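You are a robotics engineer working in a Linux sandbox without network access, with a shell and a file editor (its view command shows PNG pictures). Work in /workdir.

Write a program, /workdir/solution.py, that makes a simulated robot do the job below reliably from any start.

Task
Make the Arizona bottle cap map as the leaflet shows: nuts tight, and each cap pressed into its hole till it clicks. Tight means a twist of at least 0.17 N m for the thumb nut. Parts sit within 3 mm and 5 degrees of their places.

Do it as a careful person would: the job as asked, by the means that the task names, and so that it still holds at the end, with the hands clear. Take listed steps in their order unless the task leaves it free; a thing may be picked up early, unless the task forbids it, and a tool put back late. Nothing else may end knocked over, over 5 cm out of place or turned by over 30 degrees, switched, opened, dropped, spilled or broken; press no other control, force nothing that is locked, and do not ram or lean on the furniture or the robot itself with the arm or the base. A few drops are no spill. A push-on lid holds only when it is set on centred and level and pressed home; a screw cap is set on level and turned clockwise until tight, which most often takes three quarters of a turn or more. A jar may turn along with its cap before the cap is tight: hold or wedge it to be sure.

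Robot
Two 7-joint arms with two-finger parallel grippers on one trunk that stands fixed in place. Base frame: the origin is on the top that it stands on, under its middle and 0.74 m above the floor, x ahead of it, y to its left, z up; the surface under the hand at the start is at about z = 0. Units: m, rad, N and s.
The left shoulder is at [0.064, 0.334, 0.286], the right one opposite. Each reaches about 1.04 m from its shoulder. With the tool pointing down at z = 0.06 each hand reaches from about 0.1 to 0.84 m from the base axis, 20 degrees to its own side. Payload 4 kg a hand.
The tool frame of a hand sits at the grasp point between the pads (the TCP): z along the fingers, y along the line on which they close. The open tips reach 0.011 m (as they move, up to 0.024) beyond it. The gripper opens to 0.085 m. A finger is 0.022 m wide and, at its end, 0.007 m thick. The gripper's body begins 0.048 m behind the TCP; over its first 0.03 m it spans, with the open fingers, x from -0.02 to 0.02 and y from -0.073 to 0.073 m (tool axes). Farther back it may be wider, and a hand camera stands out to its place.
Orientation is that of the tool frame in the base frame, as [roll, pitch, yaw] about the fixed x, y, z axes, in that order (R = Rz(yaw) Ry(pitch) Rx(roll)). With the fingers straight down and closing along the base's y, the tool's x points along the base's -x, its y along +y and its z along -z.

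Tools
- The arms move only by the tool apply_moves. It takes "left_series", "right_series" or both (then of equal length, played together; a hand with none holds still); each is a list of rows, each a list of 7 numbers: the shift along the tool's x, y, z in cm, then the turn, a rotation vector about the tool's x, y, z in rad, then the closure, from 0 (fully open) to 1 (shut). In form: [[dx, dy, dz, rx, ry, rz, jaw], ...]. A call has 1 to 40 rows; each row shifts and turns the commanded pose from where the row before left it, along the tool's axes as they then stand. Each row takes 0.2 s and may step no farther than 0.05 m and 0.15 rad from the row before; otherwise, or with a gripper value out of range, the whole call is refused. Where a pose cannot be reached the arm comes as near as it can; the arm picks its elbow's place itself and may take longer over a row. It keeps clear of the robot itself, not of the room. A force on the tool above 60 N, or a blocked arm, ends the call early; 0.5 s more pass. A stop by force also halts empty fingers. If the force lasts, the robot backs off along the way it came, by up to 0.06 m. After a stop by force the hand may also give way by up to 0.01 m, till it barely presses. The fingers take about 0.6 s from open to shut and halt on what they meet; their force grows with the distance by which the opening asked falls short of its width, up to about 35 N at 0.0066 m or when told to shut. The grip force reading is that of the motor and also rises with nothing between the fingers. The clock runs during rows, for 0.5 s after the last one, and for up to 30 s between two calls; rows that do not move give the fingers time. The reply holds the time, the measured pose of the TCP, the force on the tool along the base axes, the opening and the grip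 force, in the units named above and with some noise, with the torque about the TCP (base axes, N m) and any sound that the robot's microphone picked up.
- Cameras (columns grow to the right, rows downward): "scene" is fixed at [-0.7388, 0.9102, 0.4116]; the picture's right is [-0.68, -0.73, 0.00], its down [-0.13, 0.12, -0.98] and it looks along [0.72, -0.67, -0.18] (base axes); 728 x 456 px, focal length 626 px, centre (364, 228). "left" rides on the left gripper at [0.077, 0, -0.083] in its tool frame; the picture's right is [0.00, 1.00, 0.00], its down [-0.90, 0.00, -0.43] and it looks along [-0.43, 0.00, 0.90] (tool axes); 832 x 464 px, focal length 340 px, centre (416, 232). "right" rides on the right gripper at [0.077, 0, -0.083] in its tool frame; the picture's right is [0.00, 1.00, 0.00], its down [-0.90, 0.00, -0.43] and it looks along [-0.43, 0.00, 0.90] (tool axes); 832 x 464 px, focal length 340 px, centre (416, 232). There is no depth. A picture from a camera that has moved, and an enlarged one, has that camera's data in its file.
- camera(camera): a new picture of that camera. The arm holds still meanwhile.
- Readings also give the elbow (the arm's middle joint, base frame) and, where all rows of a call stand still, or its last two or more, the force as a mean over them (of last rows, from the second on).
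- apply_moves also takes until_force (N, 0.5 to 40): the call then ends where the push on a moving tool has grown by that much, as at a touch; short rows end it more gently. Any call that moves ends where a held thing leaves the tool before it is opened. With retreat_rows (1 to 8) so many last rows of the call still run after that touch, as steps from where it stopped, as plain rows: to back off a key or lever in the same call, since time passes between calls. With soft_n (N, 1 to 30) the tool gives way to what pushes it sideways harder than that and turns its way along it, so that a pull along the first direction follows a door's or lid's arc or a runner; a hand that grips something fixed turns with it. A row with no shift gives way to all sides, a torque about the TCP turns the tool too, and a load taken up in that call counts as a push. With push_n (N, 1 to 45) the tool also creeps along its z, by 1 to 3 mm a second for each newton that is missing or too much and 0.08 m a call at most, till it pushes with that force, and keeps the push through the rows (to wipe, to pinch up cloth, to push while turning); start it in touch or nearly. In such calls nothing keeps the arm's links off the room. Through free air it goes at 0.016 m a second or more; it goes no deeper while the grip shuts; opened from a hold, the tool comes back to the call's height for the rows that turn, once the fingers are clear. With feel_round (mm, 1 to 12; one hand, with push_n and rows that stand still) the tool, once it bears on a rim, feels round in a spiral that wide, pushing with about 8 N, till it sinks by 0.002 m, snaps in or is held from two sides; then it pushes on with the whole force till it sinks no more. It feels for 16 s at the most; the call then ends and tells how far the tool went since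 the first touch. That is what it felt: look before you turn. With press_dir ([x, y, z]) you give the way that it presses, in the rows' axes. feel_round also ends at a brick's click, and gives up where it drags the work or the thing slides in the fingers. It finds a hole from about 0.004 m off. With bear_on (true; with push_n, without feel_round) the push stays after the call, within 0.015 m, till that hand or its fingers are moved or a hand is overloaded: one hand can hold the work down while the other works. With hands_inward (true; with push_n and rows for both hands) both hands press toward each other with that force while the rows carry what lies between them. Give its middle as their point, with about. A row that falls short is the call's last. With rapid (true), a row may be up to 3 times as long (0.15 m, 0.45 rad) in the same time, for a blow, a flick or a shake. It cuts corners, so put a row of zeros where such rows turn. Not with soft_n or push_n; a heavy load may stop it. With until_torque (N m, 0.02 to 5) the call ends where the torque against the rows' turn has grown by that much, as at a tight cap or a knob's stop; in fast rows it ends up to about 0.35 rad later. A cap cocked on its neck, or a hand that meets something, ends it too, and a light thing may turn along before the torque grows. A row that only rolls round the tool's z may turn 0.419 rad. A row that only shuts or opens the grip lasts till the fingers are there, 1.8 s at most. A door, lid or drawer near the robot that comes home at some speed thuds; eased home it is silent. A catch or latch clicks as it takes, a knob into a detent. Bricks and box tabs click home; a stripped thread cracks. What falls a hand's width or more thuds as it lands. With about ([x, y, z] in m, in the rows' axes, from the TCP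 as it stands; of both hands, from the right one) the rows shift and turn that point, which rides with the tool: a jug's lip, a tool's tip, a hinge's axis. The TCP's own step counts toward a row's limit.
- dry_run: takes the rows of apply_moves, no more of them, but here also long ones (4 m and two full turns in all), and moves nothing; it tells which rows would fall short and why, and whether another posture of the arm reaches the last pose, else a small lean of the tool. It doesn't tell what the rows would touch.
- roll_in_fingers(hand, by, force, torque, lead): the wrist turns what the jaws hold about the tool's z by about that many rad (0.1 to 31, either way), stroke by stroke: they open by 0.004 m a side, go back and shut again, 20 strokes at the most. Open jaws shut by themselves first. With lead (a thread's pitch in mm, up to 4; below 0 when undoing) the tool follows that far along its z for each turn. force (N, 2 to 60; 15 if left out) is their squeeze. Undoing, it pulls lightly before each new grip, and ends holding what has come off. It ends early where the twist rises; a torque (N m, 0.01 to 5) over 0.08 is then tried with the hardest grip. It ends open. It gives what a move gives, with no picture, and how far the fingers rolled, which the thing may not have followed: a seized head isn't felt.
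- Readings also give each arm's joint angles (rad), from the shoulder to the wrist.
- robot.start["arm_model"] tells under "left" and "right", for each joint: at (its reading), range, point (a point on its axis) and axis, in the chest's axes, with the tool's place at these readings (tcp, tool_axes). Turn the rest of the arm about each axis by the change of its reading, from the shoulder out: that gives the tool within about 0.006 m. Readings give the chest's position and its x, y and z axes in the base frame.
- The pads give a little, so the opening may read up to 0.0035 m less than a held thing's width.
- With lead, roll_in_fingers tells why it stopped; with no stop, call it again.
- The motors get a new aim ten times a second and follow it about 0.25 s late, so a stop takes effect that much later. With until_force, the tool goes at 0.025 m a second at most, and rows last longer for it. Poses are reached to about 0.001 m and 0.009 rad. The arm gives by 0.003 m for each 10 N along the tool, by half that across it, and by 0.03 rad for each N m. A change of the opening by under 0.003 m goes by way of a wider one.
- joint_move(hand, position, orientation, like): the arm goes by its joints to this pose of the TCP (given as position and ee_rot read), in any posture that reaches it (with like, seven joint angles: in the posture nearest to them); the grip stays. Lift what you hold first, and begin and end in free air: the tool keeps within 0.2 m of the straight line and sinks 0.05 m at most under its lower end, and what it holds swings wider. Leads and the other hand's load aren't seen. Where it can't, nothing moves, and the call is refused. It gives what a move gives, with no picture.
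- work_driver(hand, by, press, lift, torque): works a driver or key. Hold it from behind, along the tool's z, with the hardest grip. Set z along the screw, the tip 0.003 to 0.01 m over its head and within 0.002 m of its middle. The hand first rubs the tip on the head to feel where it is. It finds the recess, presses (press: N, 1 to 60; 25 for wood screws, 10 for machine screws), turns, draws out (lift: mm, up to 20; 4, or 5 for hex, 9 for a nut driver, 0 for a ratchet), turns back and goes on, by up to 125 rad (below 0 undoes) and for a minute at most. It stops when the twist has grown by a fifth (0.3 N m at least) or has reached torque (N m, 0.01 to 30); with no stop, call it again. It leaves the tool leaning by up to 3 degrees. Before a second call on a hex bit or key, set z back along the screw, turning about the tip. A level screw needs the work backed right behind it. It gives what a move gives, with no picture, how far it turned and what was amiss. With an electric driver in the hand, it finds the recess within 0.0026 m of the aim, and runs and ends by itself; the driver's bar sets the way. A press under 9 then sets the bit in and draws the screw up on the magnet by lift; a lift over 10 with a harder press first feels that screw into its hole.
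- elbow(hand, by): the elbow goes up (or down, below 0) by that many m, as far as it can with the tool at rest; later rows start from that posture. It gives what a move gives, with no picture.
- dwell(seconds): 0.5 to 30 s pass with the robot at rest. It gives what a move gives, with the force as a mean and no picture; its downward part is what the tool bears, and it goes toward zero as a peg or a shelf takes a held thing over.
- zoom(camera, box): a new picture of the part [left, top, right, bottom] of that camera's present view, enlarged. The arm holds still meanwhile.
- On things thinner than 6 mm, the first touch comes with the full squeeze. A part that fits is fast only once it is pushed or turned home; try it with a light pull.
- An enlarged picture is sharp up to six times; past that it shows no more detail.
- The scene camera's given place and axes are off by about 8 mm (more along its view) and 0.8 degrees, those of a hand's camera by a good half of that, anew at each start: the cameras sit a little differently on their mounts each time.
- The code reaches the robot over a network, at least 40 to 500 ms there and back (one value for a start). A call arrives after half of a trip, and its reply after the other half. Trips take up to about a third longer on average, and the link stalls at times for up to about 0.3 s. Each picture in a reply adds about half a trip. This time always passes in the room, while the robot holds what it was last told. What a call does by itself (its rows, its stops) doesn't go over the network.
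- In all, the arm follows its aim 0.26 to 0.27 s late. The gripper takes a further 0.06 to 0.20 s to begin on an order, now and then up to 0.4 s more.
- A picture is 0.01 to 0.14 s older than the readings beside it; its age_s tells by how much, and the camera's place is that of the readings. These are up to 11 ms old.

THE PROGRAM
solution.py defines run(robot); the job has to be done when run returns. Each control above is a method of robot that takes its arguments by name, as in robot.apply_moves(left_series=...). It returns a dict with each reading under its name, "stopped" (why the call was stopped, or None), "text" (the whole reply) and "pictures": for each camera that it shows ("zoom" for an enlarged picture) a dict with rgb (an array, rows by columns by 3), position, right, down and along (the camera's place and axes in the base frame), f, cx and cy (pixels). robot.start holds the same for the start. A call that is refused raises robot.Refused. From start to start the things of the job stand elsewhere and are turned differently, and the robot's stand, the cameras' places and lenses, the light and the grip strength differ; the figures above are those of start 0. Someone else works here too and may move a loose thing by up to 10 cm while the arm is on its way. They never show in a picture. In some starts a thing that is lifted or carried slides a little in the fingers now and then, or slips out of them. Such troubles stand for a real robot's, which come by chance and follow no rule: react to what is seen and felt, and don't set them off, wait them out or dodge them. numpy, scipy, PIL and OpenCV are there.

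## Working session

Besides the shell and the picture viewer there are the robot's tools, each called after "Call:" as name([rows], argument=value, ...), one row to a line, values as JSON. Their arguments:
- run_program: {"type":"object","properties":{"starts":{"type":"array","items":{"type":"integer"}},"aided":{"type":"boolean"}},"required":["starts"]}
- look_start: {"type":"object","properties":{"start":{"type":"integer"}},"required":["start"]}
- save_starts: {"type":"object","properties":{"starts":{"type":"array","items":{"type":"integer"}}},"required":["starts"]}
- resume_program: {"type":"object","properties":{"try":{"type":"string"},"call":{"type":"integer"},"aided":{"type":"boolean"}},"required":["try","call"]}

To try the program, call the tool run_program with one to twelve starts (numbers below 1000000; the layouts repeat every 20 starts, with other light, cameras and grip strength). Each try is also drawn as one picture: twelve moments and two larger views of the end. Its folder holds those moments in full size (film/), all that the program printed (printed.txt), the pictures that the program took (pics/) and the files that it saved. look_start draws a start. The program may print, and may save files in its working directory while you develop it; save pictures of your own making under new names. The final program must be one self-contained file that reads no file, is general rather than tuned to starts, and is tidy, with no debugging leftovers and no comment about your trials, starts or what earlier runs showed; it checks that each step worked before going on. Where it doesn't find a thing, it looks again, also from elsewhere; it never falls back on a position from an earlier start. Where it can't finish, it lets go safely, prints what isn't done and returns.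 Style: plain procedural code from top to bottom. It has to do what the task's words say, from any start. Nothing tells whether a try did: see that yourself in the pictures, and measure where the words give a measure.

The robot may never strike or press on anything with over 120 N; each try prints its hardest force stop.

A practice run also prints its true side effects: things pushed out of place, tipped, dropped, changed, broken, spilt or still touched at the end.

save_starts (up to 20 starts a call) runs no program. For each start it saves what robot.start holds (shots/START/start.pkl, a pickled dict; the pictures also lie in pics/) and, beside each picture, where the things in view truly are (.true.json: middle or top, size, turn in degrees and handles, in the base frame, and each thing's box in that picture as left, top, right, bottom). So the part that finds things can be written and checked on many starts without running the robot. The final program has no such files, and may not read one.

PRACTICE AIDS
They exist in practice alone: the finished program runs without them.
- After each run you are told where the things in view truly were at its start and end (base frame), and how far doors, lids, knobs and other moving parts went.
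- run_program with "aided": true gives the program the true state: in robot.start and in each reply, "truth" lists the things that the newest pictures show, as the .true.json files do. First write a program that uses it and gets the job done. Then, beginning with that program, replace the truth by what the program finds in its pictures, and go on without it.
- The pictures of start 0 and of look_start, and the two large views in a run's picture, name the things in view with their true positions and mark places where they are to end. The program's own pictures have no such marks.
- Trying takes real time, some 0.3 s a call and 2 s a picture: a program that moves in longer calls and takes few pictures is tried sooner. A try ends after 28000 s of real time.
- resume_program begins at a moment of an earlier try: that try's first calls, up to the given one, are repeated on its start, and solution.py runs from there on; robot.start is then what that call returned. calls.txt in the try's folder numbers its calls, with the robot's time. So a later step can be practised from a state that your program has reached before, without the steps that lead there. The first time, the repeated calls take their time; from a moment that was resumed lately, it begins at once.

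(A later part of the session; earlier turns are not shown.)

View /workdir/v/a.png

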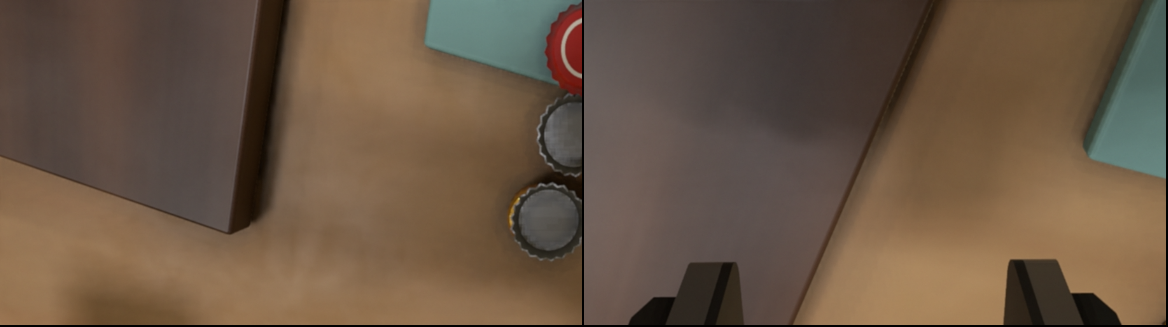

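```bash
cd /workdir && ls && wc -l src/* && cat mk.sh
```

```text
__pycache__
an12.py
an13.py
cal1.py
cal2.py
cases.pkl
data.py
dev.py
dev2.py
dev3.py
dev4.py
e1.py
e10.py
e11.py
e12.py
e12a.py
e13.py
e13a.py
e14.py
e15.py
e2.py
e3.py
e4.py
e5.py
e6.py
e7.py
e8.py
e8lib.py
e9.py
ed.py
fake.py
idchk.py
lg.sh
lib0.py
lv.sh
lv2.sh
lv3.sh
m1.py
m2.py
m3.py
m4.py
mk.sh
mont.py
mounts.pkl
o1.txt
o2.txt
old
pics
pv.py
py
runs
scenes.pkl
sh.py
shots
sim.py
solution.py
src
st5.py
start0
summ.py
t1.py
t10.py
t11.py
t12.py
t13.py
t14.py
t15.py
t16.py
t17.py
t18.py
t19.py
t2.py
t20.py
t21.py
t22.py
t23.py
t24.py
t25.py
t26.py
t27.py
t28.py
t29.py
t3.py
t30.py
t31.py
t32.py
t33.out
t33.py
t34.py
t35.py
t4.py
t5.py
t6.py
t7.py
t8.py
t9.py
tr.py
und.py
v
vis0.py
x5L.npy
   115 src/a_head.py
   226 src/b_kin.py
   170 src/c_move.py
   136 src/d_cam.py
    98 src/e_edges.py
    98 src/e_fit.py
    64 src/f_calib.py
    44 src/g_room.py
   234 src/h_parts.py
   163 src/i_boards.py
   126 src/j_stock.py
   251 src/k_plan.py
   232 src/l_hold.py
   250 src/m_steps.py
    18 src/y_begin.py
    56 src/z_main.py
  2281 total
#!/bin/bash
cd /workdir; cat src/[a-y]_*.py "${@:-src/z_main.py}" > solution.py; python3 -m py_compile solution.py
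```

```bash
cd /workdir && cat src/a_head.py src/b_kin.py src/c_move.py
```

```text
"""Assemble the Arizona bottle cap map: spacers, cutout, thumb nuts, then the caps."""
from collections import Counter
from contextlib import suppress

import cv2
import numpy as np
from scipy.optimize import least_squares
from scipy.spatial.transform import Rotation

HANDS = ("right", "left")
UP = np.array([0.0, 0.0, 1.0])

# The hand.
FULL_OPEN = 0.085
LENS = np.array([0.077, 0.0, -0.083])
LENS_TILT = 0.445
LENS_AXES = np.array([[0, 1, 0], [-np.cos(LENS_TILT), 0, -np.sin(LENS_TILT)], [-np.sin(LENS_TILT), 0, np.cos(LENS_TILT)]])
WRIST_LENGTH = 0.31
REST = {"right": np.array([-0.1, -0.48, 0.0, 1.42, 0.0, 1.71, 1.57]),
        "left": np.array([-0.25, -0.6, 0.0, 1.45, 0.0, 1.8, 1.57])}
OVERVIEW = (("left", (0.33, 0.24, 0.43), 200), ("left", (0.40, 0.10, 0.45), -10), ("left", (0.22, -0.10, 0.43), -110),
            ("right", (0.43, -0.24, 0.43), 10), ("right", (0.34, -0.22, 0.43), 170))

# The kit. Places on the map are (east, north) from the middle of the cutout.
SIZE = {"spacer": (0.009, 0.012), "nut": (0.0125, 0.015), "cap": (0.0155, 0.0063)}
RING_RADIUS = 0.0093
RING_EDGES = (0.00875, 0.0099)
PROFILES = {"spacer": ((3.8, -6), (8.5, -6), (9, -5.5), (9, 5.5), (8.5, 6), (3.8, 6)),
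            "nut": ((3.5, -7.5), (11.5, -7.5), (12.4, -6.5), (12.4, 6.5), (11.5, 7.5)),
            "cap": ((15.5, -3.1), (13.4, 2.3), (12.6, 3.1), (9.9, 3.1), (8.75, 3.1))}
CAP_INSIDE = (0.0126, 0.0023)
SQUARE = np.array([(-1, -1), (1, -1), (1, 1), (-1, 1)])
PLAQUE_CORNERS = SQUARE * [0.125, 0.140]
PLAQUE_TOP = 0.020
STUD_TOP = 0.047
TRAY_CORNERS = SQUARE * [0.123, 0.150]
TRAY_TOP = 0.010
PEG_TOP = 0.0181
PEG_RADIUS = 0.012
CAP_TOP_ON_PEG = 0.0243
CUTOUT_BOUNDS = SQUARE * [0.101, 0.120]
CUTOUT_THICKNESS = 0.006
CUTOUT_BALANCE = np.array([0.0075, 0.0044])
CUTOUT_TOP_ON_REST = 0.044
MAP_TOP = PLAQUE_TOP + SIZE["spacer"][1] + CUTOUT_THICKNESS
STUDS = np.array([(-56.1, 101.0), (82.8, 101.0), (21.9, -96.0)]) / 1000
HOLES = np.array([(-13.05, 96.6), (39.8, 96.7), (-40.05, 55.8), (13.4, 55.85), (66.8, 55.85),
                  (-40.0, 8.95), (13.4, 9.0), (66.85, 9.05), (-40.1, -35.9), (13.35, -35.9),
                  (66.85, -35.9), (-24.1, -75.9), (69.0, -86.0)]) / 1000
HOLE_RIMS = ((0.0165, 0.0), (0.0134, -0.0019))
MAP_ON_PLAQUE = np.array([-0.0015, 0.0056])
HOLE_COLOURS = ("yellow", "yellow", "red", "yellow", "red", "red", "white", "red",
                "blue", "blue", "blue", "blue", "blue")
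OUTLINE = np.array([(-74.5, 120), (101, 120), (101, -120), (30.2, -120), (-101, -71), (-98.2, -61.2),
                    (-91, -59.7), (-89.1, -52), (-97.1, -47), (-98.1, -33.2), (-91.1, -24), (-88.1, -4.1),
                    (-78.4, 5.1), (-86.9, 13.9), (-95.1, 30.5), (-94.2, 38.7), (-97, 56.9), (-98.9, 81.2),
                    (-86.9, 82.8), (-80.9, 78.4), (-74.5, 86)]) / 1000
LETTERING = ((-0.11, -0.13), (-0.012, -0.114))
SEAT_HEIGHT = {"spacer": 0.026, "nut": 0.0455, "cap": 0.039}
THREAD_PITCH = 0.001
TONES = {"nut": (0.85, 0.2), "white": (0.03, 0.02), "red": (0.2, 1.25), "yellow": (1.9, 0.18), "blue": (-0.6, -0.42)}
AREA = ((0.0, -0.6), (0.7, 0.7))
LEAFLET_HALF = 0.213
LEAFLET_HEIGHT = 0.265
LEAFLET_LEAN = 0.155
LEAFLET_DEPTH = 0.195

# How the parts are handled.
HOVER = 0.06
SEAT_HOVER = {"spacer": 0.06, "nut": 0.045, "cap": 0.03}
SIDES = np.arange(24) * np.pi / 12
LEANS = np.radians([0, -8, 8, -15, 15, -22, 22, -30, 30, -40, 40, 50, 60])
TIPS_ABOVE_FOOT = {"spacer": 0.0025, "nut": 0.0045}
SKIRT_LEAN = 0.41
SKIRT_SQUEEZE = 0.0238
RIM_SQUEEZE = 0.027
CAP_RELEASE = 0.0345
FACE_ROLL = 0.7
NUDGES = np.array([(0, 0), (0, 0.0015), (0, 0.003), (0.004, 0), (-0.004, 0)])
DRAW_REACH = 0.024
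DRAG_PUSH = 4
RELAY_COST = 3.0
SURE_SCORE = {"spacer": 0.37, "nut": 0.39, "cap": 0.34}
LEAN_RANGE = np.radians([-48, 58])
WIPE_HEIGHT = 0.0098
WIPE_LENGTH = 0.024
WIPE_TILTS = (0.7, 2.05)
HOLE_PAIRS = ((5, 6), (6, 7), (3, 6), (6, 9), (2, 3), (3, 4), (8, 9), (9, 10), (2, 5), (5, 8), (4, 7), (7, 10))
NUT_GRIP_HEIGHT = MAP_TOP + 0.0285
NUT_WIDTH = 0.0246
RUNNING_SQUEEZE = 15
TIGHT = 0.18
CUTOUT = ("cutout", 0)
STEPS = ([("spacer", place) for place in range(3)] + [CUTOUT] + [("nut", place) for place in range(3)]
         + [(name, place) for place, name in enumerate(HOLE_COLOURS)])

world = {}


class Trouble(Exception):
    """A step went wrong, and may be tried again."""


class Refusal(Trouble):
    """The robot would not carry out a call."""


class NoWay(Trouble):
    """No free way leads to a posture."""


class Missing(Trouble):
    """A part is nowhere to be found."""


# ---------------------------------------------------------------- geometry

def unit(v):
    return v / np.maximum(np.linalg.norm(v, axis=-1, keepdims=True), 1e-12)


def wrap(angle):
    return (angle + np.pi) % (2 * np.pi) - np.pi


def heading(angle):
    angle = np.asarray(angle, float)
    return np.stack([np.cos(angle), np.sin(angle), np.zeros_like(angle)], -1)


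def turned(points, angle):
    c, s = np.cos(angle), np.sin(angle)
    return np.asarray(points) @ np.array([[c, s], [-s, c]])


def placed(pose, points, z=None):
    """Points of a flat thing with pose (x, y, yaw), in the base frame."""
    flat = turned(points, pose[2]) + pose[:2]
    return flat if z is None else np.concatenate([flat, np.full(flat.shape[:-1] + (1,), z)], -1)


def tool_axes(side, lean=0.0):
    """Fingers down with the camera toward azimuth side, leaned about the closing line."""
    side, lean = np.broadcast_arrays(np.asarray(side, float), np.asarray(lean, float))
    out = heading(side)
    c, s = np.cos(lean)[..., None], np.sin(lean)[..., None]
    return np.stack([c * out + s * UP, heading(side - np.pi / 2), s * out - c * UP], -1)


def side_of(tool):
    return np.arctan2(tool[1, 0], tool[0, 0])


def lean_of(tool):
    return np.arcsin(tool[..., 2, 0])


def tip_reach(opening):
    """How far the finger tips stand beyond the TCP."""
    return float(np.interp(opening, [0, 0.017, 0.026, 0.034, 0.051, 0.068, 0.085],
                           [0.0241, 0.0243, 0.0239, 0.0232, 0.0208, 0.0168, 0.0108]))


# ---------------------------------------------------------------- arm model

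def forward(hand, joints):
    """Joint points, joint axes, TCP and tool axes for an array of postures."""
    model = world["robot"].start["arm_model"][hand]
    joints = np.atleast_2d(joints)
    turn = np.tile(np.eye(3), (len(joints), 1, 1))
    shift = np.tile(np.array(world["robot"].start["chest position"], float), (len(joints), 1))
    points, axes = [], []
    for i in range(7):
        point, axis = np.array(model["point"][i]), unit(np.array(model["axis"][i]))
        points.append(turn @ point + shift)
        axes.append(turn @ axis)
        step = Rotation.from_rotvec(np.outer(joints[:, i] - model["at"][i], axis)).as_matrix()
        turn = turn @ step
        shift = points[-1] - turn @ point
    tool = Rotation.from_matrix(np.array(model["tool_axes"]).T).as_matrix()
    return np.stack(points, 1), np.stack(axes, 1), turn @ np.array(model["tcp"]) + shift, turn @ tool


def postures(hand, tcp, tool, swing):
    """Elbow-up postures for tool poses, with the third joint at swing, and how well each suits the arm."""
    points, axes, _, _ = forward(hand, np.zeros(7))
    reach = tcp - WRIST_LENGTH * tool[:, :, 2] - points[0, 1]
    ahead = np.cross(axes[0, 1], UP)
    joints = np.tile([0.0, 0.5, 0.0, 1.7, 0.0, 0.9, 0.0], (len(tcp), 1))
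    joints[:, 0] = np.sign(axes[0, 0, 2]) * wrap(np.arctan2(reach[:, 1], reach[:, 0]) - np.arctan2(ahead[1], ahead[0]))
    joints[:, 2] = swing
    _, axes, _, now = forward(hand, joints)
    roll = np.arctan2((tool[:, :, 0] * now[:, :, 1]).sum(1), (tool[:, :, 0] * now[:, :, 0]).sum(1))
    joints[:, 6] = roll * np.sign((axes[:, 6] * now[:, :, 2]).sum(1))
    free = [0, 1, 3, 4, 5, 6]
    for _ in range(22):
        points, axes, at, now = forward(hand, joints)
        error = np.hstack([tcp - at, 0.25 * Rotation.from_matrix(tool @ now.transpose(0, 2, 1)).as_rotvec()])
        slope = np.concatenate([np.cross(axes, at[:, None] - points), 0.25 * axes], 2)[:, free]
        step = np.linalg.solve(slope @ slope.transpose(0, 2, 1) + 1e-4 * np.eye(6), slope @ error[..., None])[..., 0]
        joints[:, free] += step / np.maximum(1, np.abs(step).max(1, keepdims=True) / 0.4)
    joints = wrap(joints)
    limits = np.array(world["robot"].start["arm_model"][hand]["range"])
    spare = np.minimum(joints - limits[:, 0], limits[:, 1] - joints) - [0.1, 0.1, 0.1, 0.05, 0.15, 0.08, 0.15]
    good = (np.linalg.norm(error, axis=1) < 0.001) & (spare.min(1) > 0) & (joints[:, 3] > 0.35)
    awkward = (np.maximum(0, 0.25 - spare).sum(1) * 2 + 2 * np.maximum(0, 0.5 - np.abs(joints[:, 5]))
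               + np.maximum(0, 0.8 - joints[:, 3]) + 0.4 * np.abs(joints[:, 2]) + 0.15 * np.abs(joints[:, 4]))
    return joints, np.where(good, awkward, np.inf)


def hand_balls(opening):
    """Balls (x, y, z, radius) in the tool frame that cover the hand above its finger pads."""
    balls = [(0, 0, z, 0.040) for z in (-0.115, -0.15, -0.19, -0.23)]
    balls += [(0, 0, -0.07, 0.028), (-0.036, 0, -0.092, 0.024), (-0.036, 0, -0.112, 0.024),
              (0.082, 0, -0.100, 0.022), (0.05, 0, -0.118, 0.012)]
    balls += [(0.058, y, -0.152, 0.024) for y in (-0.028, 0, 0.028)]
    knuckle = tip_reach(opening) - 0.048
    for sign in (-1, 1):
        balls += [(0, sign * (opening / 2 + 0.014), knuckle, 0.019),
                  (0, sign * (0.034 + opening / 4), knuckle - 0.024, 0.020),
                  (0, sign * (0.046 + opening / 8), knuckle - 0.048, 0.020)]
    return np.array(balls, float)


def finger_balls(opening):
    """Balls in the tool frame that cover the two fingers."""
    tip = tip_reach(opening)
    rows = [(0.0035, 0.0035, 0.0036), (0.006, 0.013, 0.006), (0.007, 0.026, 0.008)]
    return np.array([(x * (0.011 - radius), sign * (opening / 2 + out), tip - back, radius)
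                     for sign in (-1, 1) for out, back, radius in rows for x in (-1, 0, 1)])


def carried(balls, tcp, tool):
    """Centres of tool-frame balls for an array of tool poses."""
    return tcp[:, None] + balls[:, :3] @ tool.transpose(0, 2, 1)


def arm_balls(hand, joints):
    """Centres and radii of balls over the links from the upper arm to the wrist, with the tool pose."""
    points, _, tcp, tool = forward(hand, joints)
    shoulder, elbow, wrist = points[:, 1], points[:, 3], points[:, 5]
    centres = [shoulder + t * (elbow - shoulder) for t in (0.2, 0.4, 0.6, 0.8, 1)]
    centres += [elbow + t * (wrist - elbow) for t in (0.25, 0.5, 0.75, 1)] + [wrist + 0.045 * tool[:, :, 2]]
    radii = [0.062, 0.056, 0.056, 0.062, 0.072, 0.06, 0.05, 0.05, 0.058, 0.05]
    return np.stack(centres, 1), np.array(radii), tcp, tool


# ---------------------------------------------------------------- clearance

def from_segment(points, a, b):
    a, b = np.array(a, float), np.array(b, float)
    t = np.clip((points - a) @ (b - a) / ((b - a) @ (b - a)), 0, 1)
    return np.linalg.norm(points - a - t[..., None] * (b - a), axis=-1)


def outside(*gaps):
    gaps = np.stack(np.broadcast_arrays(*gaps))
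    return np.linalg.norm(np.maximum(gaps, 0), axis=0) + np.minimum(gaps.max(0), 0)


def from_outline(points, corners):
    """Distance of flat points from a polygon, below zero inside it."""
    gaps, inside = np.inf, False
    for (x, y), (dx, dy) in zip(corners, np.roll(corners, -1, 0) - corners):
        u, v = points[..., 0] - x, points[..., 1] - y
        t = np.clip((u * dx + v * dy) / (dx * dx + dy * dy), 0, 1)
        gaps = np.minimum(gaps, (u - t * dx) ** 2 + (v - t * dy) ** 2)
        inside = inside ^ (((v > 0) != (v > dy)) & ((u * dy < v * dx) == (dy > 0)))
    return np.where(inside, -1, 1) * np.sqrt(gaps)


def from_block(points, pose, corners, top):
    return outside(from_outline(turned(points[..., :2] - pose[:2], -pose[2]), corners), points[..., 2] - top)


def from_post(points, at, radius, top):
    return outside(np.linalg.norm(points[..., :2] - at[:2], axis=-1) - radius, points[..., 2] - top)


def from_room(points):
    """Distance from the walls with their shelf and window, the leaflet and the robot's mast."""
    x, y, z = points[..., 0], points[..., 1], points[..., 2]
    back, side = world["back wall"] - x, y - world["side wall"]
    foot, half = world["leaflet"]
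    local = turned(points[..., :2] - foot[:2], -foot[2])
    face = (z * LEAFLET_LEAN - local[..., 0] * LEAFLET_HEIGHT) / np.hypot(LEAFLET_LEAN, LEAFLET_HEIGHT)
    wedge = np.maximum.reduce([face, z - LEAFLET_HEIGHT, local[..., 0] - LEAFLET_DEPTH])
    return np.minimum.reduce([
        back, side, outside(back - 0.225, 0.79 - z), outside(side - 0.069, x - world["sill end"], 0.48 - z, z - 0.6),
        outside(side - 0.025, x - world["sill end"], 0.48 - z),
        outside(wedge, np.abs(local[..., 1]) - half),
        from_segment(points, (-0.012, 0, 0.1), (-0.19, 0, 0.8)) - 0.024,
        outside(np.abs(x + 0.025) - 0.1, np.abs(y) - 0.035, z - 0.125),
        from_post(points, np.zeros(2), 0.05, 0.08)])


def from_kit(points, but=None):
    """Distance from the table and what lies on it, leaving out one part."""
    gaps = [points[..., 2]]
    gaps += [from_block(points, *block) for block in world["blocks"].values()]
    gaps += [from_post(points, *post) for posts in world["posts"].values() for post in posts]
    for part in world["loose"]:
        if part is not but:
            radius, height = SIZE[part["kind"]]
            lying = np.sqrt(max(0, 1 - part["axis"][2] ** 2))
            top = part["centre"][2] + radius * lying + height / 2 * abs(part["axis"][2])
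            gaps.append(from_post(points, part["centre"], radius + 0.003 * lying, top))
    return np.minimum.reduce(gaps)


def clearance(hand, joints, opening, other_joints):
    """For each posture, the least gap between the arm, fingers aside, and everything else."""
    links, link_radii, tcp, tool = arm_balls(hand, joints)
    balls = hand_balls(opening)
    centres = np.concatenate([links, carried(balls, tcp, tool)], 1)
    radii = np.concatenate([link_radii, balls[:, 3]])
    gaps = from_room(centres)
    gaps[:, len(link_radii):] = np.minimum(gaps[:, len(link_radii):], from_kit(centres[:, len(link_radii):]) + 0.006)
    theirs, their_radii, their_tcp, their_tool = arm_balls(other_hand(hand), other_joints)
    their_hand = their_tcp[0] - np.outer([0.0, 0.08, 0.15, 0.22], their_tool[0, :, 2])
    for centre, radius in zip([*theirs[0], *their_hand], [*their_radii, 0.06, 0.1, 0.085, 0.045]):
        gaps = np.minimum(gaps, np.linalg.norm(centres - centre, axis=-1) - radius - 0.01)
    for name in HANDS:
        base = world["bases"][name]
        column = np.minimum(from_post(centres, base, 0.05, 0.28),
                            np.linalg.norm(centres - [*base, 0.285], axis=-1) - 0.075)
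        first = 7 if name == hand else 0
        gaps[:, first:] = np.minimum(gaps, column)[:, first:]
    gaps = (gaps - radii).min(1)
    for posture in world["blocked"][hand]:
        theirs, _, their_tcp, _ = arm_balls(hand, posture)
        apart = np.maximum(np.linalg.norm(links - theirs, axis=-1).max(1), np.linalg.norm(tcp - their_tcp, axis=-1))
        gaps = np.minimum(gaps, 0.3 * apart - 0.01)
    return gaps


def finger_clearance(tcp, tool, balls, but=None):
    centres = carried(balls, tcp, tool)
    return (np.minimum(from_room(centres), from_kit(centres, but)) - balls[:, 3]).min(1)


# ---------------------------------------------------------------- moving

def other_hand(hand):
    return HANDS[1 - HANDS.index(hand)]


def reading(hand, name):
    return world["reply"][hand + "_" + name]


def joints_of(hand):
    return np.array(reading(hand, "joint angles"), float)


def pose_of(hand):
    return np.array(reading(hand, "position")), Rotation.from_euler("xyz", reading(hand, "ee_rot")).as_matrix()


def is_empty(hand):
    return reading(hand, "gripper_width") < world["asked opening"][hand] + 0.0012


def call(control, **arguments):
    """Use a control that moves, keep its readings, and notice a click or a part that slips out."""
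    try:
        reply = world["reply"] = getattr(world["robot"], control)(**arguments)
    except world["robot"].Refused as refusal:
        raise Refusal(f"{control} was refused: {refusal}") from None
    world["clicked"] |= "snap" in reply["text"]
    held = world["held"]
    if held and (is_empty(held["hand"]) or "left the tool" in (reply["stopped"] or "")):
        world["held"] = None
        world["lost at"].append(pose_of(held["hand"])[0])
        raise Trouble(f"the {held['name']} slipped out of the {held['hand']} hand")
    return reply


def play(hand, steps, **options):
    """Run rows of (shift in m, turn in rad), both in the tool's axes, at the present grip."""
    closure = float(np.clip(1 - world["asked opening"][hand] / FULL_OPEN, 0, 1))
    rows = [[*(100 * float(v) for v in step[:3]), *(float(v) for v in step[3:]), closure] for step in steps]
    return call("apply_moves", **{hand + "_series": rows}, **options)


def set_jaws(hand, opening):
    world["asked opening"][hand] = opening
    return play(hand, np.zeros((1, 6)))


def slide(hand, tcp, tool=None, step=0.03, **options):
    """Move the tool along a straight line."""
    at, axes = pose_of(hand)
    turn = np.zeros(3) if tool is None else Rotation.from_matrix(axes.T @ tool).as_rotvec()
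    count = int(np.clip(np.ceil(max(np.linalg.norm(tcp - at) / step, np.linalg.norm(turn) / 0.12)), 1, 40))
    steps = []
    for _ in range(count):
        steps.append([*(axes.T @ (tcp - at) / count), *(turn / count)])
        axes = axes @ Rotation.from_rotvec(turn / count).as_matrix()
    return play(hand, steps, **options)


def lift(hand, height, step=0.02):
    return slide(hand, pose_of(hand)[0] + height * UP, step=step)


def settle(hand, tcp, tool):
    """Slide to a pose, and correct what the arm leaves over."""
    for share in (1, 0.6, *[0.5] * 7):
        at, axes = pose_of(hand)
        turn = Rotation.from_matrix(axes.T @ tool).as_rotvec()
        if np.linalg.norm((at - tcp)[:2]) < 0.00055 and abs(at[2] - tcp[2]) < 0.0007 and np.linalg.norm(turn) < 0.009:
            return
        if slide(hand, at + share * (tcp - at), axes @ Rotation.from_rotvec(share * turn).as_matrix())["stopped"]:
            raise Trouble(f"the {hand} hand met something")


def way_is_free(hand, start, goal, margin):
    """Whether the joints can go straight from one posture to the other."""
    t = np.linspace(0, 1, 8 + int(16 * np.abs(goal - start).max()))[:, None]
    joints = start + t * (goal - start)
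    _, _, tcp, tool = forward(hand, joints)
    opening = reading(hand, "gripper_width")
    load = world["held"]["balls"] if world["held"] and world["held"]["hand"] == hand else []
    gaps = np.minimum(clearance(hand, joints, opening, joints_of(other_hand(hand))),
                      finger_clearance(tcp, tool, np.vstack([finger_balls(opening), *load])))
    wanted = np.interp(t[:, 0], [0, 0.3, 0.7, 1], [min(gaps[0], margin), margin, margin, min(gaps[-1], margin)]) - 0.004
    stray = from_segment(tcp, tcp[0], tcp[-1] + 1e-6).max()
    return (gaps >= wanted).all() and stray < 0.17 and tcp[:, 2].min() > min(tcp[0, 2], tcp[-1, 2]) - 0.035


def detours(hand, start, goal, spread):
    """Free postures around the straight way between two others, the nearest first, and last the start with its elbow upright."""
    random = world["random"]
    vias = start + np.clip(random.uniform(-0.3, 1.3, (300, 1)), 0, 1) * (goal - start)
    change = spread * random.uniform([-0.7, -0.7, -0.2, -0.7, 0, 0, 0], [0.7, 0.15, 0.2, 0.5, 0, 0, 0], (300, 7))
    change[:, 5] = -change[:, 1] - change[:, 3]
    vias += change * random.uniform(0.1, 1, (300, 1))
    vias[::2, 6] = random.choice([start[6], goal[6]], 150)
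    limits = np.array(world["robot"].start["arm_model"][hand]["range"])
    vias = vias[((vias > limits[:, 0] + 0.05) & (vias < limits[:, 1] - 0.05)).all(1) & (vias[:, 3] > 0.35)]
    vias = vias[clearance(hand, vias, reading(hand, "gripper_width"), joints_of(other_hand(hand))) > 0.02]
    upright, awkward = postures(hand, forward(hand, start)[2], tool_axes([0.0]), 0.0)
    upright[:, 6] = start[6]
    order = np.argsort(np.linalg.norm(vias - start, axis=1) + np.linalg.norm(vias - goal, axis=1))
    return [*vias[order], *upright[np.isfinite(awkward)]]


def route(hand, goal):
    """Postures that lead to the goal, by way of one or two others where the straight way is not free."""
    start = joints_of(hand)
    for margin, spread in ((0.018, 1), (0.013, 1.4), (0.007, 1.4)):
        if way_is_free(hand, start, goal, margin):
            return [goal]
        firsts, lasts = [], []
        for via in detours(hand, start, goal, spread):
            first, last = way_is_free(hand, start, via, margin), way_is_free(hand, via, goal, margin)
            if first and last:
                return [via, goal]
            firsts += [via] * int(first)
            lasts += [via] * int(last)
        for first in firsts[::max(1, len(firsts) // 15)]:
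            for last in lasts[::max(1, len(lasts) // 15)]:
                if way_is_free(hand, first, last, margin):
                    return [first, last, goal]
    raise NoWay(f"no free way for the {hand} arm")


def move_joints(hand, posture):
    """Go straight to a posture by the joints, and tell why the arm did not get there, if it did not."""
    _, _, tcp, tool = forward(hand, posture)
    reply = call("joint_move", hand=hand, position=tcp[0].tolist(), like=posture.tolist(),
                 orientation=Rotation.from_matrix(tool[0]).as_euler("xyz").tolist())
    return reply["stopped"] or ("it fell short" if np.linalg.norm(pose_of(hand)[0] - tcp[0]) > 0.02 else "")


def swing(hand, posture, splits=3):
    """Go to a posture; where the robot refuses, by way of the one halfway. A blocked arm goes back, and shuns that spot."""
    start = joints_of(hand)
    try:
        why = move_joints(hand, posture)
    except Refusal:
        if not splits:
            raise
        swing(hand, (start + posture) / 2, splits - 1)
        return swing(hand, posture, splits - 1)
    if "left the tool" in why:
        why = move_joints(hand, posture)
    if why:
        world["blocked"][hand].append(joints_of(hand))
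        move_joints(hand, start)
        raise Trouble(f"the {hand} arm was stopped on its way: {why}")


def travel(hand, goal):
    """Go to a posture, clear of everything known."""
    for posture in route(hand, goal):
        swing(hand, posture)


def at_rest(hand):
    return np.abs(joints_of(hand) - REST[hand])[:6].max() < 0.1


def make_room(hand):
    """Take the other arm out of the way of this one."""
    other = other_hand(hand)
    if not at_rest(other):
        travel(other, np.append(REST[other][:6], joints_of(other)[6]))
```

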